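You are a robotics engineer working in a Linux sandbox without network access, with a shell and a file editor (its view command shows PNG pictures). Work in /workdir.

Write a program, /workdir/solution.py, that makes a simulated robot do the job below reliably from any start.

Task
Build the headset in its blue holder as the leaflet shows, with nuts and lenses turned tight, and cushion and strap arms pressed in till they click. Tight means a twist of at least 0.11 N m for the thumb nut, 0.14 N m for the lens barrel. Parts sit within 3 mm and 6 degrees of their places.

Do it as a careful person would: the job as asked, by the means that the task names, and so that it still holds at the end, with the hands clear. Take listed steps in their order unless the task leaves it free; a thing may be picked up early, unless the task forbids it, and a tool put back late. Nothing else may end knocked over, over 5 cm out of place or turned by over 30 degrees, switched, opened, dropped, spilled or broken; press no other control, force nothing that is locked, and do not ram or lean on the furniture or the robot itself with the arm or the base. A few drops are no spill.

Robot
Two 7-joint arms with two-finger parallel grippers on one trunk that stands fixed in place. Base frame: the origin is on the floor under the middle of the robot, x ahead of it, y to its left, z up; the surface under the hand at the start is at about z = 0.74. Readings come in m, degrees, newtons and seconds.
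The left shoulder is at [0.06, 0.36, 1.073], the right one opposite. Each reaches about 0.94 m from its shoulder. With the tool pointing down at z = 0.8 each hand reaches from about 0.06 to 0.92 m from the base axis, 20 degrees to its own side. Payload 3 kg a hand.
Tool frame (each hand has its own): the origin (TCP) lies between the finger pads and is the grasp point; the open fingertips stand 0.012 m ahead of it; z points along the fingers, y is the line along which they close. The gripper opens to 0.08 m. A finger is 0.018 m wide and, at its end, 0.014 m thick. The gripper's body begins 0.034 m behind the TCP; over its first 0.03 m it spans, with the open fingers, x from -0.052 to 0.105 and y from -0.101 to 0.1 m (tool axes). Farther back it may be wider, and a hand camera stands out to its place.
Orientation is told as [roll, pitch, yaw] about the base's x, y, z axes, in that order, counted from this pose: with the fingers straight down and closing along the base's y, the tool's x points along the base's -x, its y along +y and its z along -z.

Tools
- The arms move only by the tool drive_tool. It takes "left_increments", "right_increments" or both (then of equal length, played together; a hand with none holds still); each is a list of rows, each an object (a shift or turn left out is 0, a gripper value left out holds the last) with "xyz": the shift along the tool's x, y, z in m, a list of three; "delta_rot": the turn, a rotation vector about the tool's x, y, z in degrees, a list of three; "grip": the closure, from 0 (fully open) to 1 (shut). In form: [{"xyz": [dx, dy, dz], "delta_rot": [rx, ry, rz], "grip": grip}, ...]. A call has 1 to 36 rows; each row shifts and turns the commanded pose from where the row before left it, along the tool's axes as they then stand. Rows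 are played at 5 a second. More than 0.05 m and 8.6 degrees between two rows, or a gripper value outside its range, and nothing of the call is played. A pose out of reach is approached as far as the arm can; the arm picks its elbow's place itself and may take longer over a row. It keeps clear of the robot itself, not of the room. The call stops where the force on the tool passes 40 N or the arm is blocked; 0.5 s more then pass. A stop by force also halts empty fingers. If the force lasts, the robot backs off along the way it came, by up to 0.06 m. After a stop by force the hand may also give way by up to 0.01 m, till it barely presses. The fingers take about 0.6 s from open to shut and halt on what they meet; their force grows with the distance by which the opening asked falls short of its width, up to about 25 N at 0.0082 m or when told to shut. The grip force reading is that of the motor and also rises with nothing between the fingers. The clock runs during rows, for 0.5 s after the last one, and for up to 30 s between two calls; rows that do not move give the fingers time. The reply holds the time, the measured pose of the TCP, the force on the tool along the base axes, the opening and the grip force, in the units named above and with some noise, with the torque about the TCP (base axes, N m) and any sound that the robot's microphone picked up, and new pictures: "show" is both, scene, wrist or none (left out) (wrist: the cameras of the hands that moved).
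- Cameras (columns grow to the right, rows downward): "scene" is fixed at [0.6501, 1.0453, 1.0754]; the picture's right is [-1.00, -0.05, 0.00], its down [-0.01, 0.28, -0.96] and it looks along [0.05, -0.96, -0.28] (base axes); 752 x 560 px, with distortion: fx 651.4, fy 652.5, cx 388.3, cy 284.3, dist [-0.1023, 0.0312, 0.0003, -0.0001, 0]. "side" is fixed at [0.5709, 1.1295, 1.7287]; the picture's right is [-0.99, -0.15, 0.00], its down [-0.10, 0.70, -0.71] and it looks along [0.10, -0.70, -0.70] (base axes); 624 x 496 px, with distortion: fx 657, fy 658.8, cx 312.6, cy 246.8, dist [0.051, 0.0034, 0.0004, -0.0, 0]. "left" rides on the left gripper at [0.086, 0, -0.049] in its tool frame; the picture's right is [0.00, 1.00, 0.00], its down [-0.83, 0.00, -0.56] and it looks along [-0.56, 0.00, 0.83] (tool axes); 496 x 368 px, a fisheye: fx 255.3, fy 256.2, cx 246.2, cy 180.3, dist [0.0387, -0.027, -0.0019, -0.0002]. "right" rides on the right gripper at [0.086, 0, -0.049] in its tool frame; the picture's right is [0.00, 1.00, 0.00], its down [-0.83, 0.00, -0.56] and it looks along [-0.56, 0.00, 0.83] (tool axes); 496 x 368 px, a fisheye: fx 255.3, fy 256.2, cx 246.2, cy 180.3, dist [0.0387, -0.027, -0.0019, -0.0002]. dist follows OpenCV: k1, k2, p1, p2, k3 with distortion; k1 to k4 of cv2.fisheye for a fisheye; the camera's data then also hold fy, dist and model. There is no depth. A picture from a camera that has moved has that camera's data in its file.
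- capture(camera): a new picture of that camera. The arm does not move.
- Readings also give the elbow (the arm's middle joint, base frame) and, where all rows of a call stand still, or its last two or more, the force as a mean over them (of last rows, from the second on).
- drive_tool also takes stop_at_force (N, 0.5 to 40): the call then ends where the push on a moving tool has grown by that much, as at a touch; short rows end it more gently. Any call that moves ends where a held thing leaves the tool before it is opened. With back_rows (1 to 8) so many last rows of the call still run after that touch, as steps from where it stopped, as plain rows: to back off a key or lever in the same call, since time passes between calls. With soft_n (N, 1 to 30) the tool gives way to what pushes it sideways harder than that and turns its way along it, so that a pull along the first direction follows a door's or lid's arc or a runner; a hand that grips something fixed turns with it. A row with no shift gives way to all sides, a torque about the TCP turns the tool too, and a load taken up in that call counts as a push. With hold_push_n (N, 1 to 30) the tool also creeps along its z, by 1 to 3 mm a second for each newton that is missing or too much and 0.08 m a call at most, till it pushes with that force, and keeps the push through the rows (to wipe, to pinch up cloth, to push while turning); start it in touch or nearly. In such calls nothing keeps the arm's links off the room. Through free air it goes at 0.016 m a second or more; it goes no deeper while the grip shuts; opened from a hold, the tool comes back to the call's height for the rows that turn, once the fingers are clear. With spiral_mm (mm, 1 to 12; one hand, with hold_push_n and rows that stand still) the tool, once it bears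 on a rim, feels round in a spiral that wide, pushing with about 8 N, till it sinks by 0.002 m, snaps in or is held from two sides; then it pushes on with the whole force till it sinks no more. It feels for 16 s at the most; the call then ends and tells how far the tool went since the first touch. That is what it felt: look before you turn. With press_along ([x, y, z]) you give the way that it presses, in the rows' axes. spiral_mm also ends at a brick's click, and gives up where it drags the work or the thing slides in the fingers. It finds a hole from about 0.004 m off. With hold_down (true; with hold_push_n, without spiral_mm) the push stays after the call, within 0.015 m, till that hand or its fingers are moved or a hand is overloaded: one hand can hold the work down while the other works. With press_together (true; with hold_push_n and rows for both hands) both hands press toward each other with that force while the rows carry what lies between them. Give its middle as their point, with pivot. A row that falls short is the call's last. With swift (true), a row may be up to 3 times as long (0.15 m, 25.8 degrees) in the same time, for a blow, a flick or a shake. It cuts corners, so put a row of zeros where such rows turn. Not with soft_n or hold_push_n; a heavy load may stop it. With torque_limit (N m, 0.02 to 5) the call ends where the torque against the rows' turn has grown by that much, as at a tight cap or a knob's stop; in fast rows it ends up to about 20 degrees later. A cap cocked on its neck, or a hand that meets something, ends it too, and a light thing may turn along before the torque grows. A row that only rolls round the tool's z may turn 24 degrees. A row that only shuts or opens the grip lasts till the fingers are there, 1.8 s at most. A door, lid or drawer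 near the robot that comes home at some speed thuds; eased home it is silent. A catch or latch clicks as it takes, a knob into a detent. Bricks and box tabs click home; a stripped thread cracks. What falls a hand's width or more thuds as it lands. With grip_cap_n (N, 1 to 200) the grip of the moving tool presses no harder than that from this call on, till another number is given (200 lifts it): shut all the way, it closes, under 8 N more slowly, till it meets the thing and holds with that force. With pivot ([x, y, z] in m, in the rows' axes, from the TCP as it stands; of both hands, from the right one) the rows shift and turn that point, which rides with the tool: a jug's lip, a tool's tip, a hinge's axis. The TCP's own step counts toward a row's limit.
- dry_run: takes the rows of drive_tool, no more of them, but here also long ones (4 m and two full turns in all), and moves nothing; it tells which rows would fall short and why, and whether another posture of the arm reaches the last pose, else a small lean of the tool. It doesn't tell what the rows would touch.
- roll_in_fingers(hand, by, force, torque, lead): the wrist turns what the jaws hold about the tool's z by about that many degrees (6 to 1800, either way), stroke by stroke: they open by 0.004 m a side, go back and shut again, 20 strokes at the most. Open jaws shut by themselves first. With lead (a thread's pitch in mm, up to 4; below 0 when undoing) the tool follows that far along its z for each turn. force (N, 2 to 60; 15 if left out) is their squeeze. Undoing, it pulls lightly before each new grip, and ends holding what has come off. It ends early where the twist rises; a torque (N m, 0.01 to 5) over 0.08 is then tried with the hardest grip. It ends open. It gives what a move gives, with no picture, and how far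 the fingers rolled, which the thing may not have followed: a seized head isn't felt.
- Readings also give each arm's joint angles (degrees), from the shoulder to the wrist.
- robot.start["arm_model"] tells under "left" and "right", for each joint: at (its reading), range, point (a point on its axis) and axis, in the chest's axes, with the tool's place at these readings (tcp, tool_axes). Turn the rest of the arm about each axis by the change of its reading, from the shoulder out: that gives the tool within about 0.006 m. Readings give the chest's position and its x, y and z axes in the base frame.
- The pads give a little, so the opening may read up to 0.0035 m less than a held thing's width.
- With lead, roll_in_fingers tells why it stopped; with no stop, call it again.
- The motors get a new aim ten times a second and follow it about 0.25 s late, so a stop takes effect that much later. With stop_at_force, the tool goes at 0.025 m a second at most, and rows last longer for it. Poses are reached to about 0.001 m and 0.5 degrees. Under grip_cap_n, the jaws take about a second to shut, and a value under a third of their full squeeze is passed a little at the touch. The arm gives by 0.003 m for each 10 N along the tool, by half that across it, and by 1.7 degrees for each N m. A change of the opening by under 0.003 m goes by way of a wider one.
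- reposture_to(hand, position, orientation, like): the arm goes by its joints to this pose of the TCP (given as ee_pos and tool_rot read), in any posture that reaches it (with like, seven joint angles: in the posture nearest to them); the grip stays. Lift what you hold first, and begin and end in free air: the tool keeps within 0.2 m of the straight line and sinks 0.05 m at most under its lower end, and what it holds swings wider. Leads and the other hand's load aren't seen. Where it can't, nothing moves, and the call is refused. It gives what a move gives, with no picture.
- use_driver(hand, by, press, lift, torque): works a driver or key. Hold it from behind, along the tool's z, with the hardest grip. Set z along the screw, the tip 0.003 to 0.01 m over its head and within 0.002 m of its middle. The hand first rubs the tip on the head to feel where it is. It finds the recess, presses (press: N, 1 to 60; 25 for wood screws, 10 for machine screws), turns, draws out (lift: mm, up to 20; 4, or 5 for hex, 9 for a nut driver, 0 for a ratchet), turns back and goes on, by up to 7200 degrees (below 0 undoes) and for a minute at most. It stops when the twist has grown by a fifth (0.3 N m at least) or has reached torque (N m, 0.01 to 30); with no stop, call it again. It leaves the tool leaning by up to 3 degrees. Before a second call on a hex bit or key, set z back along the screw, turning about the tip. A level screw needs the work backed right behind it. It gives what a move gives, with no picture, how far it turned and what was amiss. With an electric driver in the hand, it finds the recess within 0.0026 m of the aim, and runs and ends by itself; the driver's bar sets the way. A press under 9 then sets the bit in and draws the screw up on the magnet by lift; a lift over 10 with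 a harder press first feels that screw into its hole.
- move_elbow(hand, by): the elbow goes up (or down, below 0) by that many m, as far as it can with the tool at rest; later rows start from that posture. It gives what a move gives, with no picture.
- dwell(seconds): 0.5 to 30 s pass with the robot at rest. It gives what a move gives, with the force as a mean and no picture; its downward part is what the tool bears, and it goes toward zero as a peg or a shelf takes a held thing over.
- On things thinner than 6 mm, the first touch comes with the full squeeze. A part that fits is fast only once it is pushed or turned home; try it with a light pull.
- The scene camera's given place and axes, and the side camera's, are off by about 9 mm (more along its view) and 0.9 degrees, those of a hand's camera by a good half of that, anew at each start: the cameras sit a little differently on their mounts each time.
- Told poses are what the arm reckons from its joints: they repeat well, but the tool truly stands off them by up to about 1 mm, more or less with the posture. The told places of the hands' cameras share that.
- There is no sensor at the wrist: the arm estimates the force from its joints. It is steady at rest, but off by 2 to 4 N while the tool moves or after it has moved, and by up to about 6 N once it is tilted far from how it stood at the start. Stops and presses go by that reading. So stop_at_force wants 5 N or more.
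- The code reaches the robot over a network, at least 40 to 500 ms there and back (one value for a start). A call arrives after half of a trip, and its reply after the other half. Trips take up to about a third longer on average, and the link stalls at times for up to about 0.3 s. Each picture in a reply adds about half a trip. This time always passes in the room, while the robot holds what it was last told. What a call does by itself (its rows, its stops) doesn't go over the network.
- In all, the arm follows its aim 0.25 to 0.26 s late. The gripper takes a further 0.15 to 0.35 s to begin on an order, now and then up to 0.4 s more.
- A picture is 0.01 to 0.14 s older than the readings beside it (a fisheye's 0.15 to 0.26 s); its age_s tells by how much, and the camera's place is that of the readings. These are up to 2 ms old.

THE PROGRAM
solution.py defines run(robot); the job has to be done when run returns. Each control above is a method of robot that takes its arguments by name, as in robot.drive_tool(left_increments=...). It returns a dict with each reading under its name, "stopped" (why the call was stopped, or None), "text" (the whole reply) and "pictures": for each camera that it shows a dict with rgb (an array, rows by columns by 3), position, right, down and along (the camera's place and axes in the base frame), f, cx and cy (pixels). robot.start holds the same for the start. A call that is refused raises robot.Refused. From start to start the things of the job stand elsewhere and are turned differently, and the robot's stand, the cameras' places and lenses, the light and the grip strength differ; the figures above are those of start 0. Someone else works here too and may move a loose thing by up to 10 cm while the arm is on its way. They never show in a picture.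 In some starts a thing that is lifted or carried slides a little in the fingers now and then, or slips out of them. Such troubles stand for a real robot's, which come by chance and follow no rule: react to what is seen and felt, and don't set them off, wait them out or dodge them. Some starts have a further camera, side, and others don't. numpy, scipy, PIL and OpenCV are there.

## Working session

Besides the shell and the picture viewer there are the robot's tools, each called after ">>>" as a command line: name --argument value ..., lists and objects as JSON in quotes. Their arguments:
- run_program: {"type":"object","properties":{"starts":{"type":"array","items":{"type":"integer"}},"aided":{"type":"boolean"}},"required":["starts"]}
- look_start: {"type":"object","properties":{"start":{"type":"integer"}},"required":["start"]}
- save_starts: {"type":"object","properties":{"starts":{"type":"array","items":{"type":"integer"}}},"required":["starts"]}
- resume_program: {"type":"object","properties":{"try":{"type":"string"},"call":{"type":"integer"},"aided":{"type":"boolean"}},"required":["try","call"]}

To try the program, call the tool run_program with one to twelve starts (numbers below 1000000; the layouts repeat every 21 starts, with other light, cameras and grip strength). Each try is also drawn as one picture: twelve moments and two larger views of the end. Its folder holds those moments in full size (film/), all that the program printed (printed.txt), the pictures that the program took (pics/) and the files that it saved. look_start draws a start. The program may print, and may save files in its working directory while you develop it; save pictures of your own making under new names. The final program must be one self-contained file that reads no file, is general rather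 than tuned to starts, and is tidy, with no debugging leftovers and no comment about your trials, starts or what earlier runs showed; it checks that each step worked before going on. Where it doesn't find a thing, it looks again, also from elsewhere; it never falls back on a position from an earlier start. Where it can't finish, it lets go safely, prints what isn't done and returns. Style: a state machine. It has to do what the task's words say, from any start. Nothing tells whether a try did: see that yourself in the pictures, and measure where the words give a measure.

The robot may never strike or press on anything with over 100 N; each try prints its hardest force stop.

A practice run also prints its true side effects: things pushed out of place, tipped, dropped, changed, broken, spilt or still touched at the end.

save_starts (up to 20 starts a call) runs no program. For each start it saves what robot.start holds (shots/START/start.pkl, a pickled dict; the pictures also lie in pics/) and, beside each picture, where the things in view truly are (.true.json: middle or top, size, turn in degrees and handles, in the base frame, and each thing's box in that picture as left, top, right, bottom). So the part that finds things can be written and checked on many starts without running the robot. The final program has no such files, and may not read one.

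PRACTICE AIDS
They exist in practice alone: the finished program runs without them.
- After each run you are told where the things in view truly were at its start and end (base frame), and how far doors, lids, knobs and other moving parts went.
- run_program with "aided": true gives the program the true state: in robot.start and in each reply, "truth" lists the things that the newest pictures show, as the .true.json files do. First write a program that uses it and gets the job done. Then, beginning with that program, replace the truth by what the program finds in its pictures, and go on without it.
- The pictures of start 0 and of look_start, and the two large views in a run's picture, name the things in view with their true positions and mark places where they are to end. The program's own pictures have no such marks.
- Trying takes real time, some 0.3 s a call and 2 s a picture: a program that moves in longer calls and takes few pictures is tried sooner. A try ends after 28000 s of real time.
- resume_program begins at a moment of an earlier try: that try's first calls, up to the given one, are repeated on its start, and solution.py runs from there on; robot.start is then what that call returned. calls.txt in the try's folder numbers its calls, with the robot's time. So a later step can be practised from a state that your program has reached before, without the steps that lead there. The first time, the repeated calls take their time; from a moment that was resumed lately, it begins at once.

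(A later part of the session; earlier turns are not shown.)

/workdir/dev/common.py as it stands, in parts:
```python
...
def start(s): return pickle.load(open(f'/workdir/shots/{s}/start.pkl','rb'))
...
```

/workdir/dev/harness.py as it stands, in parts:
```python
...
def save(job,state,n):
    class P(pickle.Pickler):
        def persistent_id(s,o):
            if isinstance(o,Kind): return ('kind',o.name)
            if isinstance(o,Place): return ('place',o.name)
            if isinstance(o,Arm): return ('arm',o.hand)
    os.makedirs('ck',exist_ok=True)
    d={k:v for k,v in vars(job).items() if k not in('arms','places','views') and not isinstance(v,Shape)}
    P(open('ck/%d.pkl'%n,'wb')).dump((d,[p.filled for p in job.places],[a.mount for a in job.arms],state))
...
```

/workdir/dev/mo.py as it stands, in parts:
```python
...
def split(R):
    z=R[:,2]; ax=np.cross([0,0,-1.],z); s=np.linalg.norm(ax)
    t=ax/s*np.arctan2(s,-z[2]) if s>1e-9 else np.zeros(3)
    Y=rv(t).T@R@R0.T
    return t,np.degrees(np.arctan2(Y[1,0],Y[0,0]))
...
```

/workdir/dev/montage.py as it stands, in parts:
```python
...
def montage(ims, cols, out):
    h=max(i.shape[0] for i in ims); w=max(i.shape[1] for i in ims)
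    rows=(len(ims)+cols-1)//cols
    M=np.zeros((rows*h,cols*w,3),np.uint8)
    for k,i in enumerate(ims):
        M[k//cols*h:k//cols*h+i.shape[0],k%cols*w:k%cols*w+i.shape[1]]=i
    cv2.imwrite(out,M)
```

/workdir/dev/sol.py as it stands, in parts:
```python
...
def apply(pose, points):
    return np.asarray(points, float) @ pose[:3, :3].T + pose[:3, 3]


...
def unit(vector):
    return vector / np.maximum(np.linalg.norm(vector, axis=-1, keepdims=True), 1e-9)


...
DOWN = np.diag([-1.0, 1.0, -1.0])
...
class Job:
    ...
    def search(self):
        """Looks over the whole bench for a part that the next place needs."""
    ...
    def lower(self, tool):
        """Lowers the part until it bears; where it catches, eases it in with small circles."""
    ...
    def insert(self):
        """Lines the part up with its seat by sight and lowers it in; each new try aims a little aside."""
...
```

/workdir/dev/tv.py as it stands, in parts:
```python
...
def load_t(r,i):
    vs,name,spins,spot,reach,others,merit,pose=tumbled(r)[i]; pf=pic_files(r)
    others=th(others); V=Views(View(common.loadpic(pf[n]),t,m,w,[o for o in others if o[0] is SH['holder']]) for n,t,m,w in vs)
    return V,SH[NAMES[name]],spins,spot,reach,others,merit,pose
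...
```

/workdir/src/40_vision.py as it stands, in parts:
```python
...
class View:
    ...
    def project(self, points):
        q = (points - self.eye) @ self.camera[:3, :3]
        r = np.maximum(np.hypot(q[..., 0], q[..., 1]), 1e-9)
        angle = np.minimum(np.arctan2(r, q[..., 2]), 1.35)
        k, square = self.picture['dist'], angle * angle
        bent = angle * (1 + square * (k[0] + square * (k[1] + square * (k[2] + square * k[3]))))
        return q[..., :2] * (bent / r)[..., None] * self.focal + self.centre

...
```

>>> run_program --starts '[45,52]' --aided true

```text
start 45: the program ran to its end; ended at 0 s after 0 calls; force stops 0; side effects: none; picture: runs/040_start45/film.png
truly, at the start (base frame, m): main board middle [0.76, 0.235, 0.746], turned -107.0 degrees; flat battery middle [0.625, 0.071, 0.745], turned -50.0 degrees; cooling fan middle [0.605, 0.178, 0.745], turned -91.0 degrees; screen carrier middle [0.879, 0.068, 0.749], turned 91.0 degrees; visor housing middle [0.862, -0.34, 0.757], turned -91.0 degrees; camera module middle [0.673, 0.253, 0.748], turned 91.0 degrees; eye screen middle [0.59, 0.324, 0.745], turned 97.0 degrees; camera module middle [0.643, 0.323, 0.748], turned -155.0 degrees; eye screen middle [0.897, 0.267, 0.745], turned -108.0 degrees; thumb nut middle [0.771, -0.454, 0.748], turned -144.0 degrees; lens barrel middle [0.593, -0.189, 0.751], turned 76.0 degrees; strap arm middle [0.573, -0.081, 0.745], turned 79.0 degrees; thumb nut middle [0.627, -0.562, 0.748], turned -114.0 degrees; lens barrel middle [0.723, -0.513, 0.751], turned 66.0 degrees; strap arm middle [0.655, -0.06, 0.745], turned -97.0 degrees; face cushion middle [0.7, -0.284, 0.767], turned -95.0 degrees
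truly, at the end (base frame, m): main board middle [0.76, 0.235, 0.746], turned -107.0 degrees; flat battery middle [0.625, 0.071, 0.745], turned -50.0 degrees; cooling fan middle [0.605, 0.178, 0.745], turned -91.0 degrees; screen carrier middle [0.879, 0.068, 0.749], turned 91.0 degrees; visor housing middle [0.862, -0.34, 0.757], turned -91.0 degrees; camera module middle [0.673, 0.253, 0.748], turned 91.0 degrees; eye screen middle [0.59, 0.324, 0.745], turned 97.0 degrees; camera module middle [0.643, 0.323, 0.748], turned -155.0 degrees; eye screen middle [0.897, 0.267, 0.745], turned -108.0 degrees; thumb nut middle [0.771, -0.454, 0.748], turned -144.0 degrees; lens barrel middle [0.593, -0.189, 0.751], turned 76.0 degrees; strap arm middle [0.573, -0.081, 0.745], turned 79.0 degrees; thumb nut middle [0.627, -0.562, 0.748], turned -114.0 degrees; lens barrel middle [0.723, -0.513, 0.751], turned 66.0 degrees; strap arm middle [0.655, -0.06, 0.745], turned -97.0 degrees; face cushion middle [0.7, -0.284, 0.767], turned -95.0 degrees
Traceback (most recent call last):
  File "/workdir/dev/harness.py", line 93, in main
    save(job,state,w.n); P=job.plan
    ~~~~^^^^^^^^^^^^^^^
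  File "/workdir/dev/harness.py", line 48, in save
    P(open('ck/%d.pkl'%n,'wb')).dump((d,[p.filled for p in job.places],[a.mount for a in job.arms],state))
    ~~~~~~~~~~~~~~~~~~~~~~~~~~~~~~~~^^^^^^^^^^^^^^^^^^^^^^^^^^^^^^^^^^^^^^^^^^^^^^^^^^^^^^^^^^^^^^^^^^^^^^
AttributeError: Can't get local object 'patch.<locals>.ch'

done [] calls 0 real 0

start 52: the program ran to its end; ended at 0 s after 0 calls; force stops 0; side effects: none; picture: runs/040_start52/film.png
truly, at the start (base frame, m): main board middle [0.778, 0.155, 0.746], turned 80.0 degrees; flat battery middle [0.57, 0.148, 0.745], turned -77.0 degrees; cooling fan middle [0.652, 0.27, 0.745], turned 164.0 degrees; screen carrier middle [0.879, 0.313, 0.749], turned 171.0 degrees; visor housing middle [0.907, -0.366, 0.757], turned 173.0 degrees; camera module middle [0.548, -0.02, 0.748], turned -125.0 degrees; eye screen middle [0.717, 0.439, 0.745], turned -128.0 degrees; camera module middle [0.73, 0.312, 0.748], turned -27.0 degrees; eye screen middle [0.57, 0.238, 0.745], turned 80.0 degrees; thumb nut middle [0.722, -0.213, 0.748], turned 5.0 degrees; lens barrel middle [0.82, -0.246, 0.751], turned -72.0 degrees; strap arm middle [0.588, -0.079, 0.745], turned 90.0 degrees; thumb nut middle [0.535, -0.301, 0.748], turned 86.0 degrees; lens barrel middle [0.623, -0.289, 0.751], turned -63.0 degrees; strap arm middle [0.64, -0.025, 0.745], turned -88.0 degrees; face cushion middle [0.657, -0.439, 0.767], turned 45.0 degrees
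truly, at the end (base frame, m): main board middle [0.778, 0.155, 0.746], turned 80.0 degrees; flat battery middle [0.57, 0.148, 0.745], turned -77.0 degrees; cooling fan middle [0.652, 0.27, 0.745], turned 164.0 degrees; screen carrier middle [0.879, 0.313, 0.749], turned 171.0 degrees; visor housing middle [0.907, -0.366, 0.757], turned 173.0 degrees; camera module middle [0.548, -0.02, 0.748], turned -125.0 degrees; eye screen middle [0.717, 0.439, 0.745], turned -128.0 degrees; camera module middle [0.73, 0.312, 0.748], turned -27.0 degrees; eye screen middle [0.57, 0.238, 0.745], turned 80.0 degrees; thumb nut middle [0.722, -0.213, 0.748], turned 5.0 degrees; lens barrel middle [0.82, -0.246, 0.751], turned -72.0 degrees; strap arm middle [0.588, -0.079, 0.745], turned 90.0 degrees; thumb nut middle [0.535, -0.301, 0.748], turned 86.0 degrees; lens barrel middle [0.623, -0.289, 0.751], turned -63.0 degrees; strap arm middle [0.64, -0.025, 0.745], turned -88.0 degrees; face cushion middle [0.657, -0.439, 0.767], turned 45.0 degrees
Traceback (most recent call last):
  File "/workdir/dev/harness.py", line 93, in main
    save(job,state,w.n); P=job.plan
    ~~~~^^^^^^^^^^^^^^^
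  File "/workdir/dev/harness.py", line 48, in save
    P(open('ck/%d.pkl'%n,'wb')).dump((d,[p.filled for p in job.places],[a.mount for a in job.arms],state))
    ~~~~~~~~~~~~~~~~~~~~~~~~~~~~~~~~^^^^^^^^^^^^^^^^^^^^^^^^^^^^^^^^^^^^^^^^^^^^^^^^^^^^^^^^^^^^^^^^^^^^^^
AttributeError: Can't get local object 'patch.<locals>.ch'

done [] calls 0 real 0
```

```bash
cd /workdir; sed -i "s/and not isinstance(v,Shape)}/and not isinstance(v,Shape) and not callable(v)}/" dev/harness.py; grep -n "callable" dev/harness.py | cut -c1-80
```

```text
47:    d={k:v for k,v in vars(job).items() if k not in('arms','places','views') 
```

>>> run_program --starts '[45,52]' --aided true

```text
start 45: the program ran to its end; ended at 866 s after 337 calls; force stops 0; side effects: none; picture: runs/041_start45/film.png
truly, at the start (base frame, m): main board middle [0.76, 0.235, 0.746], turned -107.0 degrees; flat battery middle [0.625, 0.071, 0.745], turned -50.0 degrees; cooling fan middle [0.605, 0.178, 0.745], turned -91.0 degrees; screen carrier middle [0.879, 0.068, 0.749], turned 91.0 degrees; visor housing middle [0.862, -0.34, 0.757], turned -91.0 degrees; camera module middle [0.673, 0.253, 0.748], turned 91.0 degrees; eye screen middle [0.59, 0.324, 0.745], turned 97.0 degrees; camera module middle [0.643, 0.323, 0.748], turned -155.0 degrees; eye screen middle [0.897, 0.267, 0.745], turned -108.0 degrees; thumb nut middle [0.771, -0.454, 0.748], turned -144.0 degrees; lens barrel middle [0.593, -0.189, 0.751], turned 76.0 degrees; strap arm middle [0.573, -0.081, 0.745], turned 79.0 degrees; thumb nut middle [0.627, -0.562, 0.748], turned -114.0 degrees; lens barrel middle [0.723, -0.513, 0.751], turned 66.0 degrees; strap arm middle [0.655, -0.06, 0.745], turned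 -97.0 degrees; face cushion middle [0.7, -0.284, 0.767], turned -95.0 degrees
truly, at the end (base frame, m): main board middle [0.767, -0.05, 0.762], turned -90.0 degrees; flat battery middle [0.572, 0.037, 0.745], turned 89.0 degrees; cooling fan middle [0.767, -0.089, 0.763], turned -180.0 degrees; screen carrier middle [0.767, -0.05, 0.767], turned -90.0 degrees; visor housing middle [0.862, -0.34, 0.757], turned -91.0 degrees; camera module middle [0.726, -0.004, 0.76], turned 90.0 degrees; eye screen middle [0.568, 0.368, 0.762], turned 90.0 degrees; camera module middle [0.728, -0.098, 0.76], turned 0.0 degrees; eye screen middle [0.767, -0.018, 0.778], turned -180.0 degrees; thumb nut middle [0.771, -0.454, 0.748], turned -144.0 degrees; lens barrel middle [0.593, -0.189, 0.751], turned 76.0 degrees; strap arm middle [0.573, -0.081, 0.745], turned 79.0 degrees; thumb nut middle [0.627, -0.562, 0.748], turned -114.0 degrees; lens barrel middle [0.723, -0.513, 0.751], turned 66.0 degrees; strap arm middle [0.655, -0.06, 0.745], turned -97.0 degrees; face cushion middle [0.7, -0.284, 0.767], turned -95.0 degrees
Giving up: too many tries to find the battery.
done ['left eye screen'] calls 337 real 490

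start 52: the program ran to its end; ended at 1569 s after 545 calls; force stops 0; side effects: none; picture: runs/041_start52/film.png
truly, at the start (base frame, m): main board middle [0.778, 0.155, 0.746], turned 80.0 degrees; flat battery middle [0.57, 0.148, 0.745], turned -77.0 degrees; cooling fan middle [0.652, 0.27, 0.745], turned 164.0 degrees; screen carrier middle [0.879, 0.313, 0.749], turned 171.0 degrees; visor housing middle [0.907, -0.366, 0.757], turned 173.0 degrees; camera module middle [0.548, -0.02, 0.748], turned -125.0 degrees; eye screen middle [0.717, 0.439, 0.745], turned -128.0 degrees; camera module middle [0.73, 0.312, 0.748], turned -27.0 degrees; eye screen middle [0.57, 0.238, 0.745], turned 80.0 degrees; thumb nut middle [0.722, -0.213, 0.748], turned 5.0 degrees; lens barrel middle [0.82, -0.246, 0.751], turned -72.0 degrees; strap arm middle [0.588, -0.079, 0.745], turned 90.0 degrees; thumb nut middle [0.535, -0.301, 0.748], turned 86.0 degrees; lens barrel middle [0.623, -0.289, 0.751], turned -63.0 degrees; strap arm middle [0.64, -0.025, 0.745], turned -88.0 degrees; face cushion middle [0.657, -0.439, 0.767], turned 45.0 degrees
truly, at the end (base frame, m): main board middle [0.767, -0.05, 0.762], turned -89.0 degrees; flat battery middle [0.767, -0.011, 0.763], turned -89.0 degrees; cooling fan middle [0.768, -0.09, 0.763], turned 91.0 degrees; screen carrier middle [0.767, -0.05, 0.767], turned -89.0 degrees; visor housing middle [0.761, -0.05, 0.779], turned -90.0 degrees; camera module middle [0.727, -0.002, 0.76], turned -90.0 degrees; eye screen middle [0.768, -0.082, 0.778], turned 91.0 degrees; camera module middle [0.727, -0.096, 0.76], turned 90.0 degrees; eye screen middle [0.768, -0.019, 0.778], turned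 91.0 degrees; thumb nut middle [0.761, -0.123, 0.796], turned 17.0 degrees; lens barrel middle [0.767, -0.018, 0.797], turned -71.0 degrees; strap arm middle [0.588, -0.079, 0.745], turned 90.0 degrees; thumb nut middle [0.76, 0.023, 0.796], turned -54.0 degrees; lens barrel middle [0.592, -0.292, 0.751], turned 23.0 degrees; strap arm middle [0.64, -0.025, 0.745], turned -88.0 degrees; face cushion middle [0.657, -0.439, 0.767], turned 45.0 degrees
Giving up: too many tries to find the right lens barrel.
done ['right lens barrel'] calls 545 real 971
```

```bash
cd /workdir; cat > dev/dr.py <<'P'
"""compact story of flips and drops"""
import sys,glob,re
for pat in sys.argv[1:]:
  a=pat.split('_')
  for f in sorted(glob.glob('/workdir/runs/%03d_start%s/log.txt'%(int(a[0]),a[1] if len(a)>1 else '*'))):
    print(f.split('/')[3],end=''); true=''; k=0; on=False
    for l in open(f):
        w=l.split()
        if not w: continue
        if w[0]=='TRUE': true=l
        if w[0] in('FLIP','DROP'): on=True; print('\n ',w[0],w[2] if w[2:] and w[2] not in('row','flipped') else w[1],re.sub(' +',' ',l[l.find('at [')+3:].strip()) if 'row' in l else '',end=' ')
        if w[0]=='TUMBLED':
            k+=1
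            if k%2==0:
                c=[round(x*1e3) for x in eval(true[true.index('['):true.index(']')+1])] if true else [0,0,0]; T=true.split(); m=re.search(r'merit (\S+) \[(.*?)\] yaw \S+ tilt (\d+)( flat)?',l)
                d=max(abs(float(x)-y) for x,y in zip(m[2].split(),c))
                print('<%d m%s t%s%s/%s z%d%s>'%(k-1,m[1][1:],m[3],'f'*bool(m[4]),T[T.index('tilt')+1] if true else '',c[2]-740,' OFF%d'%d if d>3.5 else ''),end=' ')
        if w[0]=='badge' and k%2==0: print('b'+w[1][1:],end=' ')
        if w[0] in('SKIP','Giving','no','flip'): print('!'+l.strip()[:40],end=' ')
        m=re.match(r'([A-Z_]+) @(\d+)',l)
        if m and on and m[1] not in('CHOOSE','RECOVER','EXAMINE','PICK','TIGHTEN','SCREW','RUN_DOWN','CLICK'):
            print(m[1][:3].lower()+(m[2] if m[1] in('APPROACH','RELOCATE') else ''),end=' ')
            if m[1]=='INSPECT': on=False; print('OK',end=' ')
    print()
P
python3 dev/dr.py 41
```

```text
041_start45
  FLIP board  !flip pick failed app75 car ins ins OK 
  FLIP battery  <1 m.23 t115/90 z24 OFF140> sea sea sea sea sea !Giving up: too many tries to find the ba !SKIP battery app246 set app259 car ins ins OK 
  FLIP screen  bac put set bac put set bac put set app302 rel304 <3 m.18 t90/90 z22 OFF104> app321 car ins ins OK 
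041_start52
  FLIP fan  <1 m.58 t90/90 z20> <3 m.58 t0f/180 z5> 
  DROP fan  app145 car ins ins OK 
  FLIP carrier  !flip pick failed app196 car ins ins OK 
  FLIP barrel  <5 m.33 t90/90 z25> <7 m.17 t180/180 z11> app416 car ins ins OK !Giving up: too many tries to find the ri !SKIP right lens barrel 
```

```bash
cd /workdir; f(){ awk "/^FLIP $2/{p=1} p{print; if(++n>$3) exit}" runs/041_start$1/log.txt | sed 's/ Tz [-0-9.]* q\[[^]]*\]//; s/^ *//' | cut -c1-170; echo; }; f 45 main 13; f 52 screen 13; f 45 battery 24; f 45 eye 28
```

```text
FLIP main board
#69 160s L 23r  [740.4 166.9 804.8] [0.1 50.0 -107.0] w70.1 F [1.4 -0.9 -0.6] 
TRUE main board [0.76, 0.235, 0.746] yaw -107.0 tilt 0 [0.74, 0.753]
fit p70 main board sup 0.74 n410 [-0.95 -0.33 -0.12 0.00 -0.02 -0.09]
fit p70 main board sup 0.74 n410 [-0.96 -0.33 -0.12 0.00 -0.02 -0.09]
#71 161s L 3r  [740.1 168.0 781.5] [0.0 50.0 -107.1] w70.1 F [0.8 1.5 -0.9] 
#72 163s L 7r saf=8.0 [740.6 167.7 760.2] [0.1 49.9 -107.0] w70.1 F [0.1 -0.1 -0.8] 
#73 165s L 2r  [740.6 167.6 760.3] [0.1 49.9 -107.0] w0.0 F [0.0 0.1 -0.9] 
#74 167s L 2r  [740.6 167.6 760.3] [0.1 49.9 -107.0] w70.0 F [0.0 0.2 -1.1] 
#75 168s L 5r  [740.2 167.3 805.1] [0.1 49.9 -107.0] w70.0 F [0.9 0.6 -2.4] 
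flip pick failed
CHOOSE @75
APPROACH @75 main board <- main board left tilt 20 final cost 1.3 open 30 [760.4 235.2 740.0 -107.0 0.0] 
#76 175s L 26r  [759.4 235.0 805.0] [0.0 19.8 163.0] w30.0 F [-0.7 0.0 -1.9] 

FLIP screen carrier
#192 531s L 35r  [619.5 130.0 807.3] [0.1 50.0 -179.8] w70.1 F [1.2 -2.0 3.8] 
TRUE screen carrier [0.69, 0.13, 0.749] yaw -180.0 tilt 0 [0.74, 0.759]
fit p193 screen carrier sup 0.63 n266 [-0.48 0.28 -0.01 -0.00 -0.01 0.06]
fit p193 screen carrier sup 0.62 n282 [-0.48 0.28 -0.01 0.00 -0.01 0.05]
#194 533s L 3r  [619.9 129.5 788.9] [0.0 49.9 -179.8] w70.1 F [2.1 -0.2 1.9] left hand out of reach, approached as far as the arm can: row 2 (row 2: joint 6 at its end (1
#195 535s L 8r saf=8.0 [620.1 128.9 781.7] [-0.9 49.7 179.4] w70.1 F [2.0 -1.1 1.4] left hand out of reach, approached as far as the arm can: row 3 (row 3: joint 6 at its
#196 536s L 4r  [619.5 129.4 825.9] [-0.9 49.6 179.4] w70.1 F [1.8 0.0 1.5] 
flip pick failed
CHOOSE @196
APPROACH @196 screen carrier <- screen carrier right tilt 10 final cost 1.1 open 70 [690.5 129.7 740.0 180.0 0.0] 
#197 545s L 35r  [597.4 661.1 1019.0] [-0.2 -0.1 0.1] w70.1 F [0.0 0.8 0.0] 
#198 552s R 28r  [690.5 129.7 806.1] [0.1 -10.1 0.2] w69.8 F [-0.3 -0.1 -1.5] 
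TRUE screen carrier [0.69, 0.13, 0.749] yaw -180.0 tilt 0 [0.74, 0.759]

FLIP battery
#111 245s R 23r  [597.3 -659.3 1020.7] [0.0 0.0 -0.3] w49.8 F [1.7 0.1 -1.5] 
#112 250s L 23r  [614.0 81.8 805.2] [0.0 -24.8 -49.7] w50.3 F [-0.2 -1.5 -1.9] 
TRUE flat battery [0.625, 0.071, 0.745] yaw -50.0 tilt 0 [0.74, 0.75]
fit p113 battery sup 0.69 n107 [-0.02 -1.33 -0.08 0.00 -0.02 -0.49]
fit p113 battery sup 0.69 n107 [-0.03 -1.34 -0.08 0.00 -0.02 -0.49]
#114 252s L 3r  [615.5 82.7 781.8] [0.0 -24.8 -50.2] w50.3 F [0.8 0.6 -1.9] 
#115 254s L 7r saf=8.0 [615.3 82.4 759.1] [0.0 -24.8 -50.2] w50.3 F [-2.5 -0.4 -2.1] 
#116 256s L 2r  [615.5 82.7 759.6] [-0.1 -25.2 -50.2] w35.0 F [-1.2 -0.6 -0.9] 
TRUE flat battery [0.625, 0.072, 0.745] yaw -50.0 tilt 0 [0.74, 0.75]
fit p117 battery sup 0.41 n70 [-1.78 1.01 -0.01 -0.00 -0.01 -2.58]
#118 261s L 20r  [571.0 57.3 811.3] pg[-0.19 0.38 27.95 0.16 -0.17 -0.29] w34.9 F [0.8 1.0 -3.6] 
#119 262s L 3r saf=12.0 [570.9 57.2 801.3] pg[-0.09 0.25 17.95 0.16 -0.17 -0.19] w34.9 F [0.8 0.2 -1.9] 
#120 264s L 8r saf=8.0 [570.5 56.9 782.5] pg[0.21 -0.15 -0.85 0.16 -0.17 -0.19] w34.9 F [0.2 1.8 -2.7] 
#121 265s L 2r  [570.5 56.9 782.4] pg[0.21 -0.12 -0.95 0.16 -0.17 -0.29] w34.9 F [0.1 1.5 -2.8] 
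#122 267s L 2r  [570.5 56.9 782.5] [5.4 58.5 -85.3] w45.9 F [0.5 1.6 -2.8] 
#123 268s L 4r  [570.7 56.9 827.4] [5.4 58.4 -85.2] w45.9 F [-0.3 2.0 -1.7] 
#124 272s L 17r  [564.3 80.3 901.7] [0.0 15.3 -44.9] w79.9 F [-1.9 -0.6 -1.5] 
TRUE flat battery [0.572, 0.067, 0.764] yaw -91.0 tilt 90 [0.74, 0.788]
#126 277s L 19r  [565.0 67.6 901.8] [0.0 15.0 55.4] w79.9 F [-1.7 -1.3 -0.9] 
TRUE flat battery [0.572, 0.067, 0.764] yaw -91.0 tilt 90 [0.74, 0.788]
#128 284s L 33r  [577.3 79.5 901.6] [0.0 15.2 -145.2] w79.9 F [-1.3 2.1 -1.6] 
TRUE flat battery [0.572, 0.067, 0.764] yaw -91.0 tilt 90 [0.74, 0.788]
TUMBLED [125, 127, 129] battery merit 0.24 [654.1 -59.4 776.5] yaw -144 tilt 124
#130 319s L 20r  [651.7 -56.5 842.6] [0.0 -9.9 -45.1] w79.9 F [-1.3 -2.6 -1.1] 

FLIP eye screen
#281 702s R 23r  [601.1 -659.3 1022.6] [-0.2 0.0 0.2] w65.9 F [-0.1 -1.0 -0.5] 
#282 707s L 19r  [588.2 338.2 804.6] [0.0 -25.0 -82.1] w57.5 F [-0.8 1.0 -0.1] 
TRUE eye screen [0.59, 0.324, 0.745] yaw 97.0 tilt 0 [0.74, 0.749]
fit p283 eye screen sup 0.62 n153 [0.04 0.08 -0.14 -0.01 -0.00 -0.62]
fit p283 eye screen sup 0.62 n153 [0.06 0.06 -0.13 -0.01 0.00 -0.63]
#284 708s L 3r  [588.5 338.3 781.0] [0.1 -25.0 -82.6] w57.5 F [-1.2 -0.4 -0.4] 
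#285 710s L 7r saf=8.0 [588.5 337.9 759.8] [0.1 -25.0 -82.6] w57.5 F [-1.6 -1.2 0.9] 
#286 712s L 2r  [588.4 337.8 759.6] [0.1 -25.0 -82.6] w42.8 F [-1.8 -1.4 0.9] 
TRUE eye screen [0.59, 0.324, 0.745] yaw 97.0 tilt 0 [0.74, 0.749]
fit p287 eye screen sup 0.69 n90 [1.22 0.82 0.02 -0.01 -0.00 -1.39]
#288 717s L 24r  [577.1 333.1 801.2] pg[3.10 15.71 20.10 -18.96 -28.54 15.55] w42.8 F [0.3 0.9 -0.1] left hand out of reach, approached as far as the arm can: row 18 (row
BACK_OFF @288
#289 718s L 4r  [577.2 333.3 840.6] pg[2.88 15.83 59.50 -18.94 -28.56 15.65] w42.8 F [0.5 0.5 -2.4] 
PUT_BACK @289
SET_DOWN @289
#290 720s L 9r  [575.9 331.0 838.1] pg[4.65 14.94 57.13 -17.30 -26.41 14.69] w42.8 F [-1.1 -0.1 -1.5] left hand out of reach, approached as far as the arm can: row 2 (row
BACK_OFF @290
#291 721s L 4r  [575.6 331.1 878.3] pg[4.55 14.64 97.33 -17.30 -26.41 14.69] w42.8 F [0.2 1.5 -0.2] 
PUT_BACK @291
SET_DOWN @291
#292 722s L 9r  [574.1 329.6 879.1] pg[5.55 13.43 98.21 -16.07 -24.32 13.81] w42.8 F [0.7 0.5 -0.4] left hand out of reach, approached as far as the arm can: row 1 (row 1
#293 725s L 11r  [573.6 329.5 1019.9] pg[5.68 13.06 239.11 -15.73 -24.51 13.78] w42.8 F [0.5 -1.4 -0.7] 
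#294 732s L reposture_to position=[0.6, 0.66, 1.02] orientation=[0, 0, 0] like=[-29, 12, 0, 108, 0, 60, -29] [600.1 659.7 1019.6] pg[-330.57 32.30 234.08 -2.27 -87.99 155
#295 741s L 36r  [570.0 371.0 813.2] pg[-37.90 12.01 33.81 -7.94 -18.63 12.76] w42.8 F [-0.6 0.3 -2.5] 
#296 742s L 5r  [568.0 361.2 812.9] pg[-28.53 10.38 33.86 -5.96 -14.28 9.61] w42.8 F [0.3 1.0 -1.3] left hand out of reach, approached as far as the arm can: row 2 (row 2
BACK_OFF @296
#297 744s L 4r  [566.8 360.9 852.9] pg[-28.24 9.18 73.86 -5.96 -14.28 9.61] w42.8 F [-0.2 -0.5 0.0] 
PUT_BACK @297
```

```bash
cd /workdir; grep -h "at its end" runs/041*/log.txt | sed 's/.*q\[/q[/' | cut -c1-330 | sed -n '1,2p;5p;9p'; python3 - <<'P'
import sys; sys.path.insert(0,'/workdir/dev')
from tv import *
ims=[]
def add(r,i,c,R):
    V,sh,*_=load_t(r,i)
    for v in V:
        p=v.project(np.array(c,float)); k=125/(R*255/np.linalg.norm(v.eye-c)); M=np.array([[k,0,125-k*p[0]],[0,k,125-k*p[1]]]); ims.append(cv2.warpAffine((255*(v.rgb[:,:,::-1]/255.)**.8).astype(np.uint8),M,(250,250),flags=cv2.INTER_CUBIC))
def own(r,i,R): V,sh,*_,p=load_t(r,i); add(r,i,apply(p,sh.middle),R)
own('41_52',3,35); own('36_44',15,35); own('41_52',5,40); own('41_52',7,40); add('41_45',0,[572,67,764],45); own('41_45',3,45); own('36_44',21,95)
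montage(ims,6,'/workdir/v/a.png')
P
```

```text
q[98 99 -69 144 152 66 -209] left hand out of reach, approached as far as the arm can: row 18 (row 18: joint 2, 7 at its end (1 is at the shoulder); short by 0.002 m and 5.0 degrees)
q[100 99 -73 147 148 67 -209] left hand out of reach, approached as far as the arm can: row 2 (row 2: joint 2, 7 at its end (1 is at the shoulder); short by 0.017 m and 3.0 degrees)
q[76 62 -50 131 -3 -33 -117] left hand out of reach, approached as far as the arm can: row 2 (row 2: joint 6 at its end (1 is at the shoulder); short by 0.006 m and 0.0 degrees)
```

View /workdir/v/a.png

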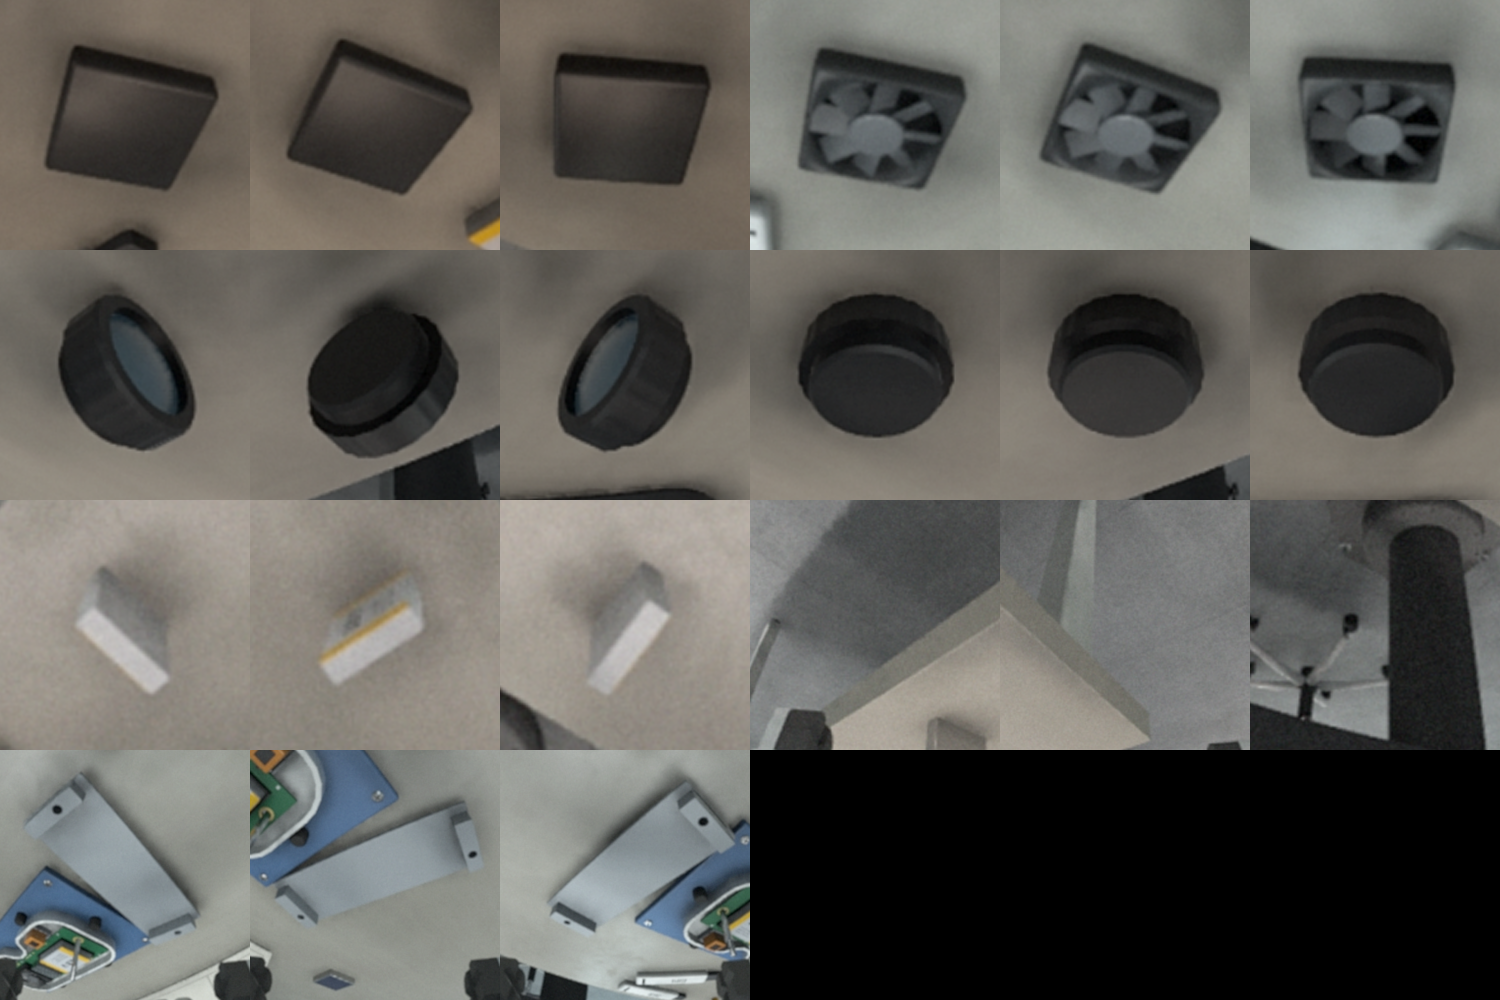

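```bash
cd /workdir; grep -ln "arm_model" dev/*.py; python3 - <<'P'
import sys; sys.path.insert(0,'/workdir/dev')
import common, numpy as np
m=common.start(0)['arm_model']['left']
print(m.keys() if isinstance(m,dict) else m)
for k,v in m.items():
    if isinstance(v,list) and isinstance(v[0],dict):
        for j in v: print(j)
    else: print(k,v)
P
grep -h "at its end\|out of reach" runs/02[6-9]*/log.txt runs/03*/log.txt | grep -o "\[[-0-9. ]*\] \(pg\)\?\[[-0-9. ]*\]\|q\[.*" | paste - - | cut -c1-230 | sed 's/ hand out of reach, approached as far as the arm can//' | head -12
```

```text
dev/t10.py
dict_keys(['at', 'range', 'point', 'axis', 'slides', 'tcp', 'tool_axes'])
at [4.21, -13.18, 5.35, 143.87, 1.62, 49.3, 8.33]
range [[-164.0, 164.0], [-99.0, 99.0], [-164.0, 164.0], [6.0, 174.0], [-164.0, 164.0], [-33.0, 179.0], [-209.0, 119.0]]
point [[0.06, 0.36, 0.0], [0.06, 0.36, 0.0], [-0.0119, 0.3653, 0.3077], [0.0673, 0.3518, 0.3264], [0.4081, 0.2993, 0.1384], [0.4081, 0.2993, 0.1384], [0.4951, 0.2865, 0.0313]]
axis [[0.0, 0.0, -1.0], [0.0734, 0.9973, 0.0], [0.2274, -0.0167, -0.9736], [0.1636, 0.9863, 0.0213], [-0.7498, 0.1103, 0.6525], [0.1454, 0.9894, -0.0002], [0.0004, 0.0001, 1.0]]
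slides [False, False, False, False, False, False, False]
tcp [0.4951, 0.2865, -0.0687]
tool_axes [[-1.0, 0.0006, 0.0004], [0.0006, 1.0, -0.0001], [-0.0004, -0.0001, -1.0]]
[755.9 1.6 827.4] pg[-21.46 -11.16 36.25 -0.37 -0.03 0.39]	[709.3 14.3 883.2] pg[0.26 -50.55 43.87 -0.01 -0.25 -0.43]
[719.8 26.3 830.9] pg[-3.91 -40.01 21.17 0.00 -0.00 28.03]	[716.6 23.2 828.7] pg[-1.74 -43.52 19.83 0.46 0.21 26.93]
[717.1 24.2 828.8] pg[-3.04 -42.03 19.34 0.02 0.09 -28.17]	[718.6 25.4 829.2] pg[-2.62 -41.01 20.40 -0.07 0.21 -19.37]
[718.5 25.6 828.1] pg[-4.02 -41.18 19.23 -0.21 -0.08 -13.17]	[717.1 24.4 828.3] pg[-3.33 -42.66 19.12 -0.20 0.01 -6.47]
[717.4 23.5 828.1] pg[-0.79 -42.49 19.90 0.00 -0.00 -0.27]	[719.9 26.3 830.2] pg[-4.09 -39.96 21.35 0.20 0.05 27.43]
q[164 -93 -92 72 -92 88 -6] left: row 15 (row 15: joint 1 at its end (1 is at the shoulder); short by 0.009 m and 7.0 degrees)	[628.4 30.2 807.1] [-0.1 0.2 -0.2]
q[163 -61 -123 97 -60 57 62] left: row 1	[398.1 468.8 1009.8] [-0.1 -0.1 -0.2]
q[4 -32 -23 158 -15 53 -7] left: row 1	[759.5 24.2 850.6] [0.0 -0.2 -0.2]
q[36 59 -16 61 16 62 19] left: row 1	[400.5 -470.7 1009.7] [0.1 0.0 0.2]
q[-5 -30 -13 157 -8 52 -12] right: row 1	[558.6 93.3 837.5] [6.7 -17.3 -13.1]
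q[40 40 -6 95 163 -33 -143] left: row 7 (row 7: joint 5, 6 at its end (1 is at the shoulder); short by 0.008 m and 4.0 degrees)	[557.2 94.9 850.8] [6.3 -17.9 -13.0]
q[39 38 -5 96 163 -33 -143] left: row 2 (row 2: joint 5, 6 at its end (1 is at the shoulder); short by 0.016 m and 1.0 degrees)	[556.0 96.0 857.6] [6.3 -18.0 -13.5]
```

```bash
cd /workdir; cat > /tmp/q.py <<'P'
import sys,re,glob; sys.path.insert(0,'/workdir/dev')
from sol import *
R=[]
for f in glob.glob('/workdir/runs/0[34]*/log.txt'):
    for l in open(f):
        m=re.match(r'  #\d+ \d+s ([LR]) \d+r [^\[]*\[([^\]]*)\] \[([^\]]*)\] w.* q\[([^\]]*)\]',l)
        if m:
            s=1 if m[1]=='L' else -1; p=np.array(m[2].split(),float); ax=Rotation.from_euler('xyz',np.array(m[3].split(),float),degrees=True).as_matrix()@DOWN
            w=p-207*ax[:,2]-[60,s*360,1073]; r=unit(w*[1,1,0]); t=np.cross([0,0,1],r)*s
            R.append([np.hypot(*w[:2]),w[2],np.degrees(np.arcsin(ax[:,2]@r)),np.degrees(np.arcsin(ax[:,2]@t)),*np.array(m[4].split(),float),'at its end' in l])
R=np.array(R); print(len(R))
for name,col in ('min q6',9),('max q2',5):
  print(name)
  for d in range(350,760,50):
    row=[]
    for o in range(-50,60,15):
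        k=(abs(R[:,0]-d)<25)&(abs(R[:,2]-o)<7.5)&(R[:,1]<0); row.append('%4d/%-4d'%((R[k,col].min() if col==9 else R[k,col].max()),np.median(R[k,col])) if k.any() else '    .    ')
    print(d,*row)
print(list(range(-50,60,15))); np.set_printoptions(suppress=True,precision=0,linewidth=200); print(R[R[:,-1]>0])
P
python3 /tmp/q.py
```

```text
3020
min q6
350     .         .         .         .         .         .         .       41/43  
400     .         .         .         .        7/12      4/9        .         .    
450     .         .         .         .         .      -29/-26   -33/-30      .    
500     .         .         .       15/21    -33/16    -25/-1       .         .    
550     .         .       52/53     20/30     10/21    -12/-7       .         .    
600     .       59/60     56/57     27/34     12/24     -2/12    -20/-19      .    
650     .       64/68     54/58     31/41     22/29     12/18       .         .    
700   89/89     70/80     64/65     38/48     26/35     13/20     12/12       .    
750     .       88/89     72/72     48/57     36/48     20/29     15/15       .    
max q2
350     .         .         .         .         .         .         .       34/30  
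400     .         .         .         .       72/18     34/30       .         .    
450     .         .         .         .         .       62/50     63/49       .    
500     .         .         .       84/28     49/35     49/40       .         .    
550     .         .       81/35     58/38     46/35     46/43       .         .    
600     .       36/34     35/34     51/38     50/39     50/44     61/58       .    
650     .       53/41     51/44     55/42     54/43     55/50       .         .    
700   57/56     61/49     64/56     62/51     61/52     64/57     76/74       .    
750     .       73/70     60/59     70/59     76/62     82/67     80/78       .    
[-50, -35, -20, -5, 10, 25, 40, 55]
[[ 514.  -39.   14. ...  -33. -143.    1.]
 [ 510.  -26.   15. ...  -33. -143.    1.]
 [ 507.  -20.   15. ...  -33. -143.    1.]
 ...
 [ 354.  508.   79. ...  -34. -192.    1.]
 [ 463. -151.   41. ...  -33. -117.    1.]
 [ 465. -157.   41. ...  -33. -117.    1.]]
```

```bash
cd /workdir; cat >> /tmp/q.py <<'P'
np.set_printoptions(precision=3)
K=R[(R[:,9]<35)&(R[:,1]<100)&(abs(R[:,4])<100)&(abs(R[:,8])<100)]; A=np.c_[np.ones(len(K)),K[:,0]-500,K[:,1]+100,K[:,2]]
c=np.linalg.lstsq(A,K[:,9],rcond=None)[0]; e=K[:,9]-A@c; print(c,len(K),e.std(),np.percentile(e,[0,1,10,90,99,100]))
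pred=17+.11*(R[:,0]-500)+.09*(R[:,1]+100)-R[:,2]
np.set_printoptions(precision=0,threshold=9999)
U=np.c_[pred,R]; U=U[np.argsort(pred)]; last=None
for u in U[:150]:
    if last is None or abs(u[1:5]-last[1:5]).max()>25: print(u); last=u
P
python3 /tmp/q.py | sed -n '/^\[ *[0-9.]* *0\./,$p' | head -30
```

```text
[17.129  0.136  0.095 -0.941] 511 3.918567200400692 [-19.097  -6.745  -4.339   5.39   11.608  13.175]
[ -59.  359. -171.   55.   12.  -34.   34.   39.  139. -164.   46.  -21.    0.]
[ -55.  359. -126.   55.   12.  -36.   26.   42.  140. -161.   41.  -20.    0.]
[ -33.  465. -157.   41.   23.   76.   63.  -50.  130.   -3.  -33. -117.    1.]
[ -33.  435. -174.   36.   26.   78.   57.  -37.  135.   18.  -33. -135.    0.]
[ -32.  462. -133.   42.   22.   80.   63.  -57.  132.  -12.  -33. -107.    0.]
[ -31.  435. -152.   36.   26.   75.   52.  -34.  136.   24.  -33. -145.    0.]
[ -29.  464. -113.   41.   23.   78.   56.  -54.  134.   -7.  -30. -119.    0.]
[ -28.  344.  498.   82.   -8.   71.  -11.  -55.   65.  162.  -33. -196.    1.]
[ -28.  446. -161.   34.   23.   68.   50.  -29.  134.   21.  -30. -148.    0.]
[ -28.  343.  502.   82.   -8.   73.  -11.  -57.   64.  163.  -33. -196.    1.]
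[ -27.  347.  476.   79.   -9.   66.  -13.  -50.   72.  161.  -32. -195.    1.]
[ -27.  346.  501.   81.   -9.   75.  -11.  -59.   63.  164.  -33. -197.    1.]
[ -27.  348.  473.   79.   -9.   66.  -13.  -50.   72.  161.  -33. -195.    1.]
[ -27.  347.  501.   81.   -9.   75.  -11.  -60.   64.  164.  -33. -197.    1.]
[ -27.  441. -122.   35.   24.   73.   45.  -33.  138.   24.  -30. -151.    0.]
[ -26.  349.  497.   80.   -9.   76.  -11.  -60.   64.  164.  -32. -197.    1.]
[ -26.  439. -122.   35.   25.   66.   43.  -23.  136.   36.  -32. -165.    0.]
[ -26.  456. -160.   33.   23.   64.   49.  -23.  131.   31.  -29. -161.    0.]
[ -26.  350.  467.   77.   -9.   66.  -14.  -50.   74.  162.  -33. -196.    1.]
[ -26.  350.  496.   80.  -10.   76.  -12.  -61.   64.  164.  -33. -197.    1.]
[ -26.  350.  461.   77.  -10.   64.  -14.  -49.   75.  162.  -33. -196.    1.]
[ -26.  351.  495.   80.  -10.   76.  -12.  -61.   64.  164.  -32. -197.    1.]
[ -26.  351.  458.   76.  -10.   64.  -14.  -48.   76.  162.  -33. -195.    1.]
[ -26.  454. -161.   32.   25.   67.   50.  -25.  132.   32.  -29. -156.    0.]
[ -25.  352.  494.   80.  -10.   76.  -12.  -61.   65.  164.  -32. -197.    1.]
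[ -25.  452. -160.   32.   25.   68.   50.  -26.  132.   31.  -28. -156.    0.]
[ -25.  355.  490.   79.  -11.   76.  -12.  -62.   66.  163.  -32. -196.    1.]
[ -25.  446. -123.   34.   25.   75.   42.  -45.  117. -144.    4.   10.    0.]
[ -25.  353.  492.   79.  -11.   77.  -12.  -62.   65.  164.  -32. -197.    1.]
```

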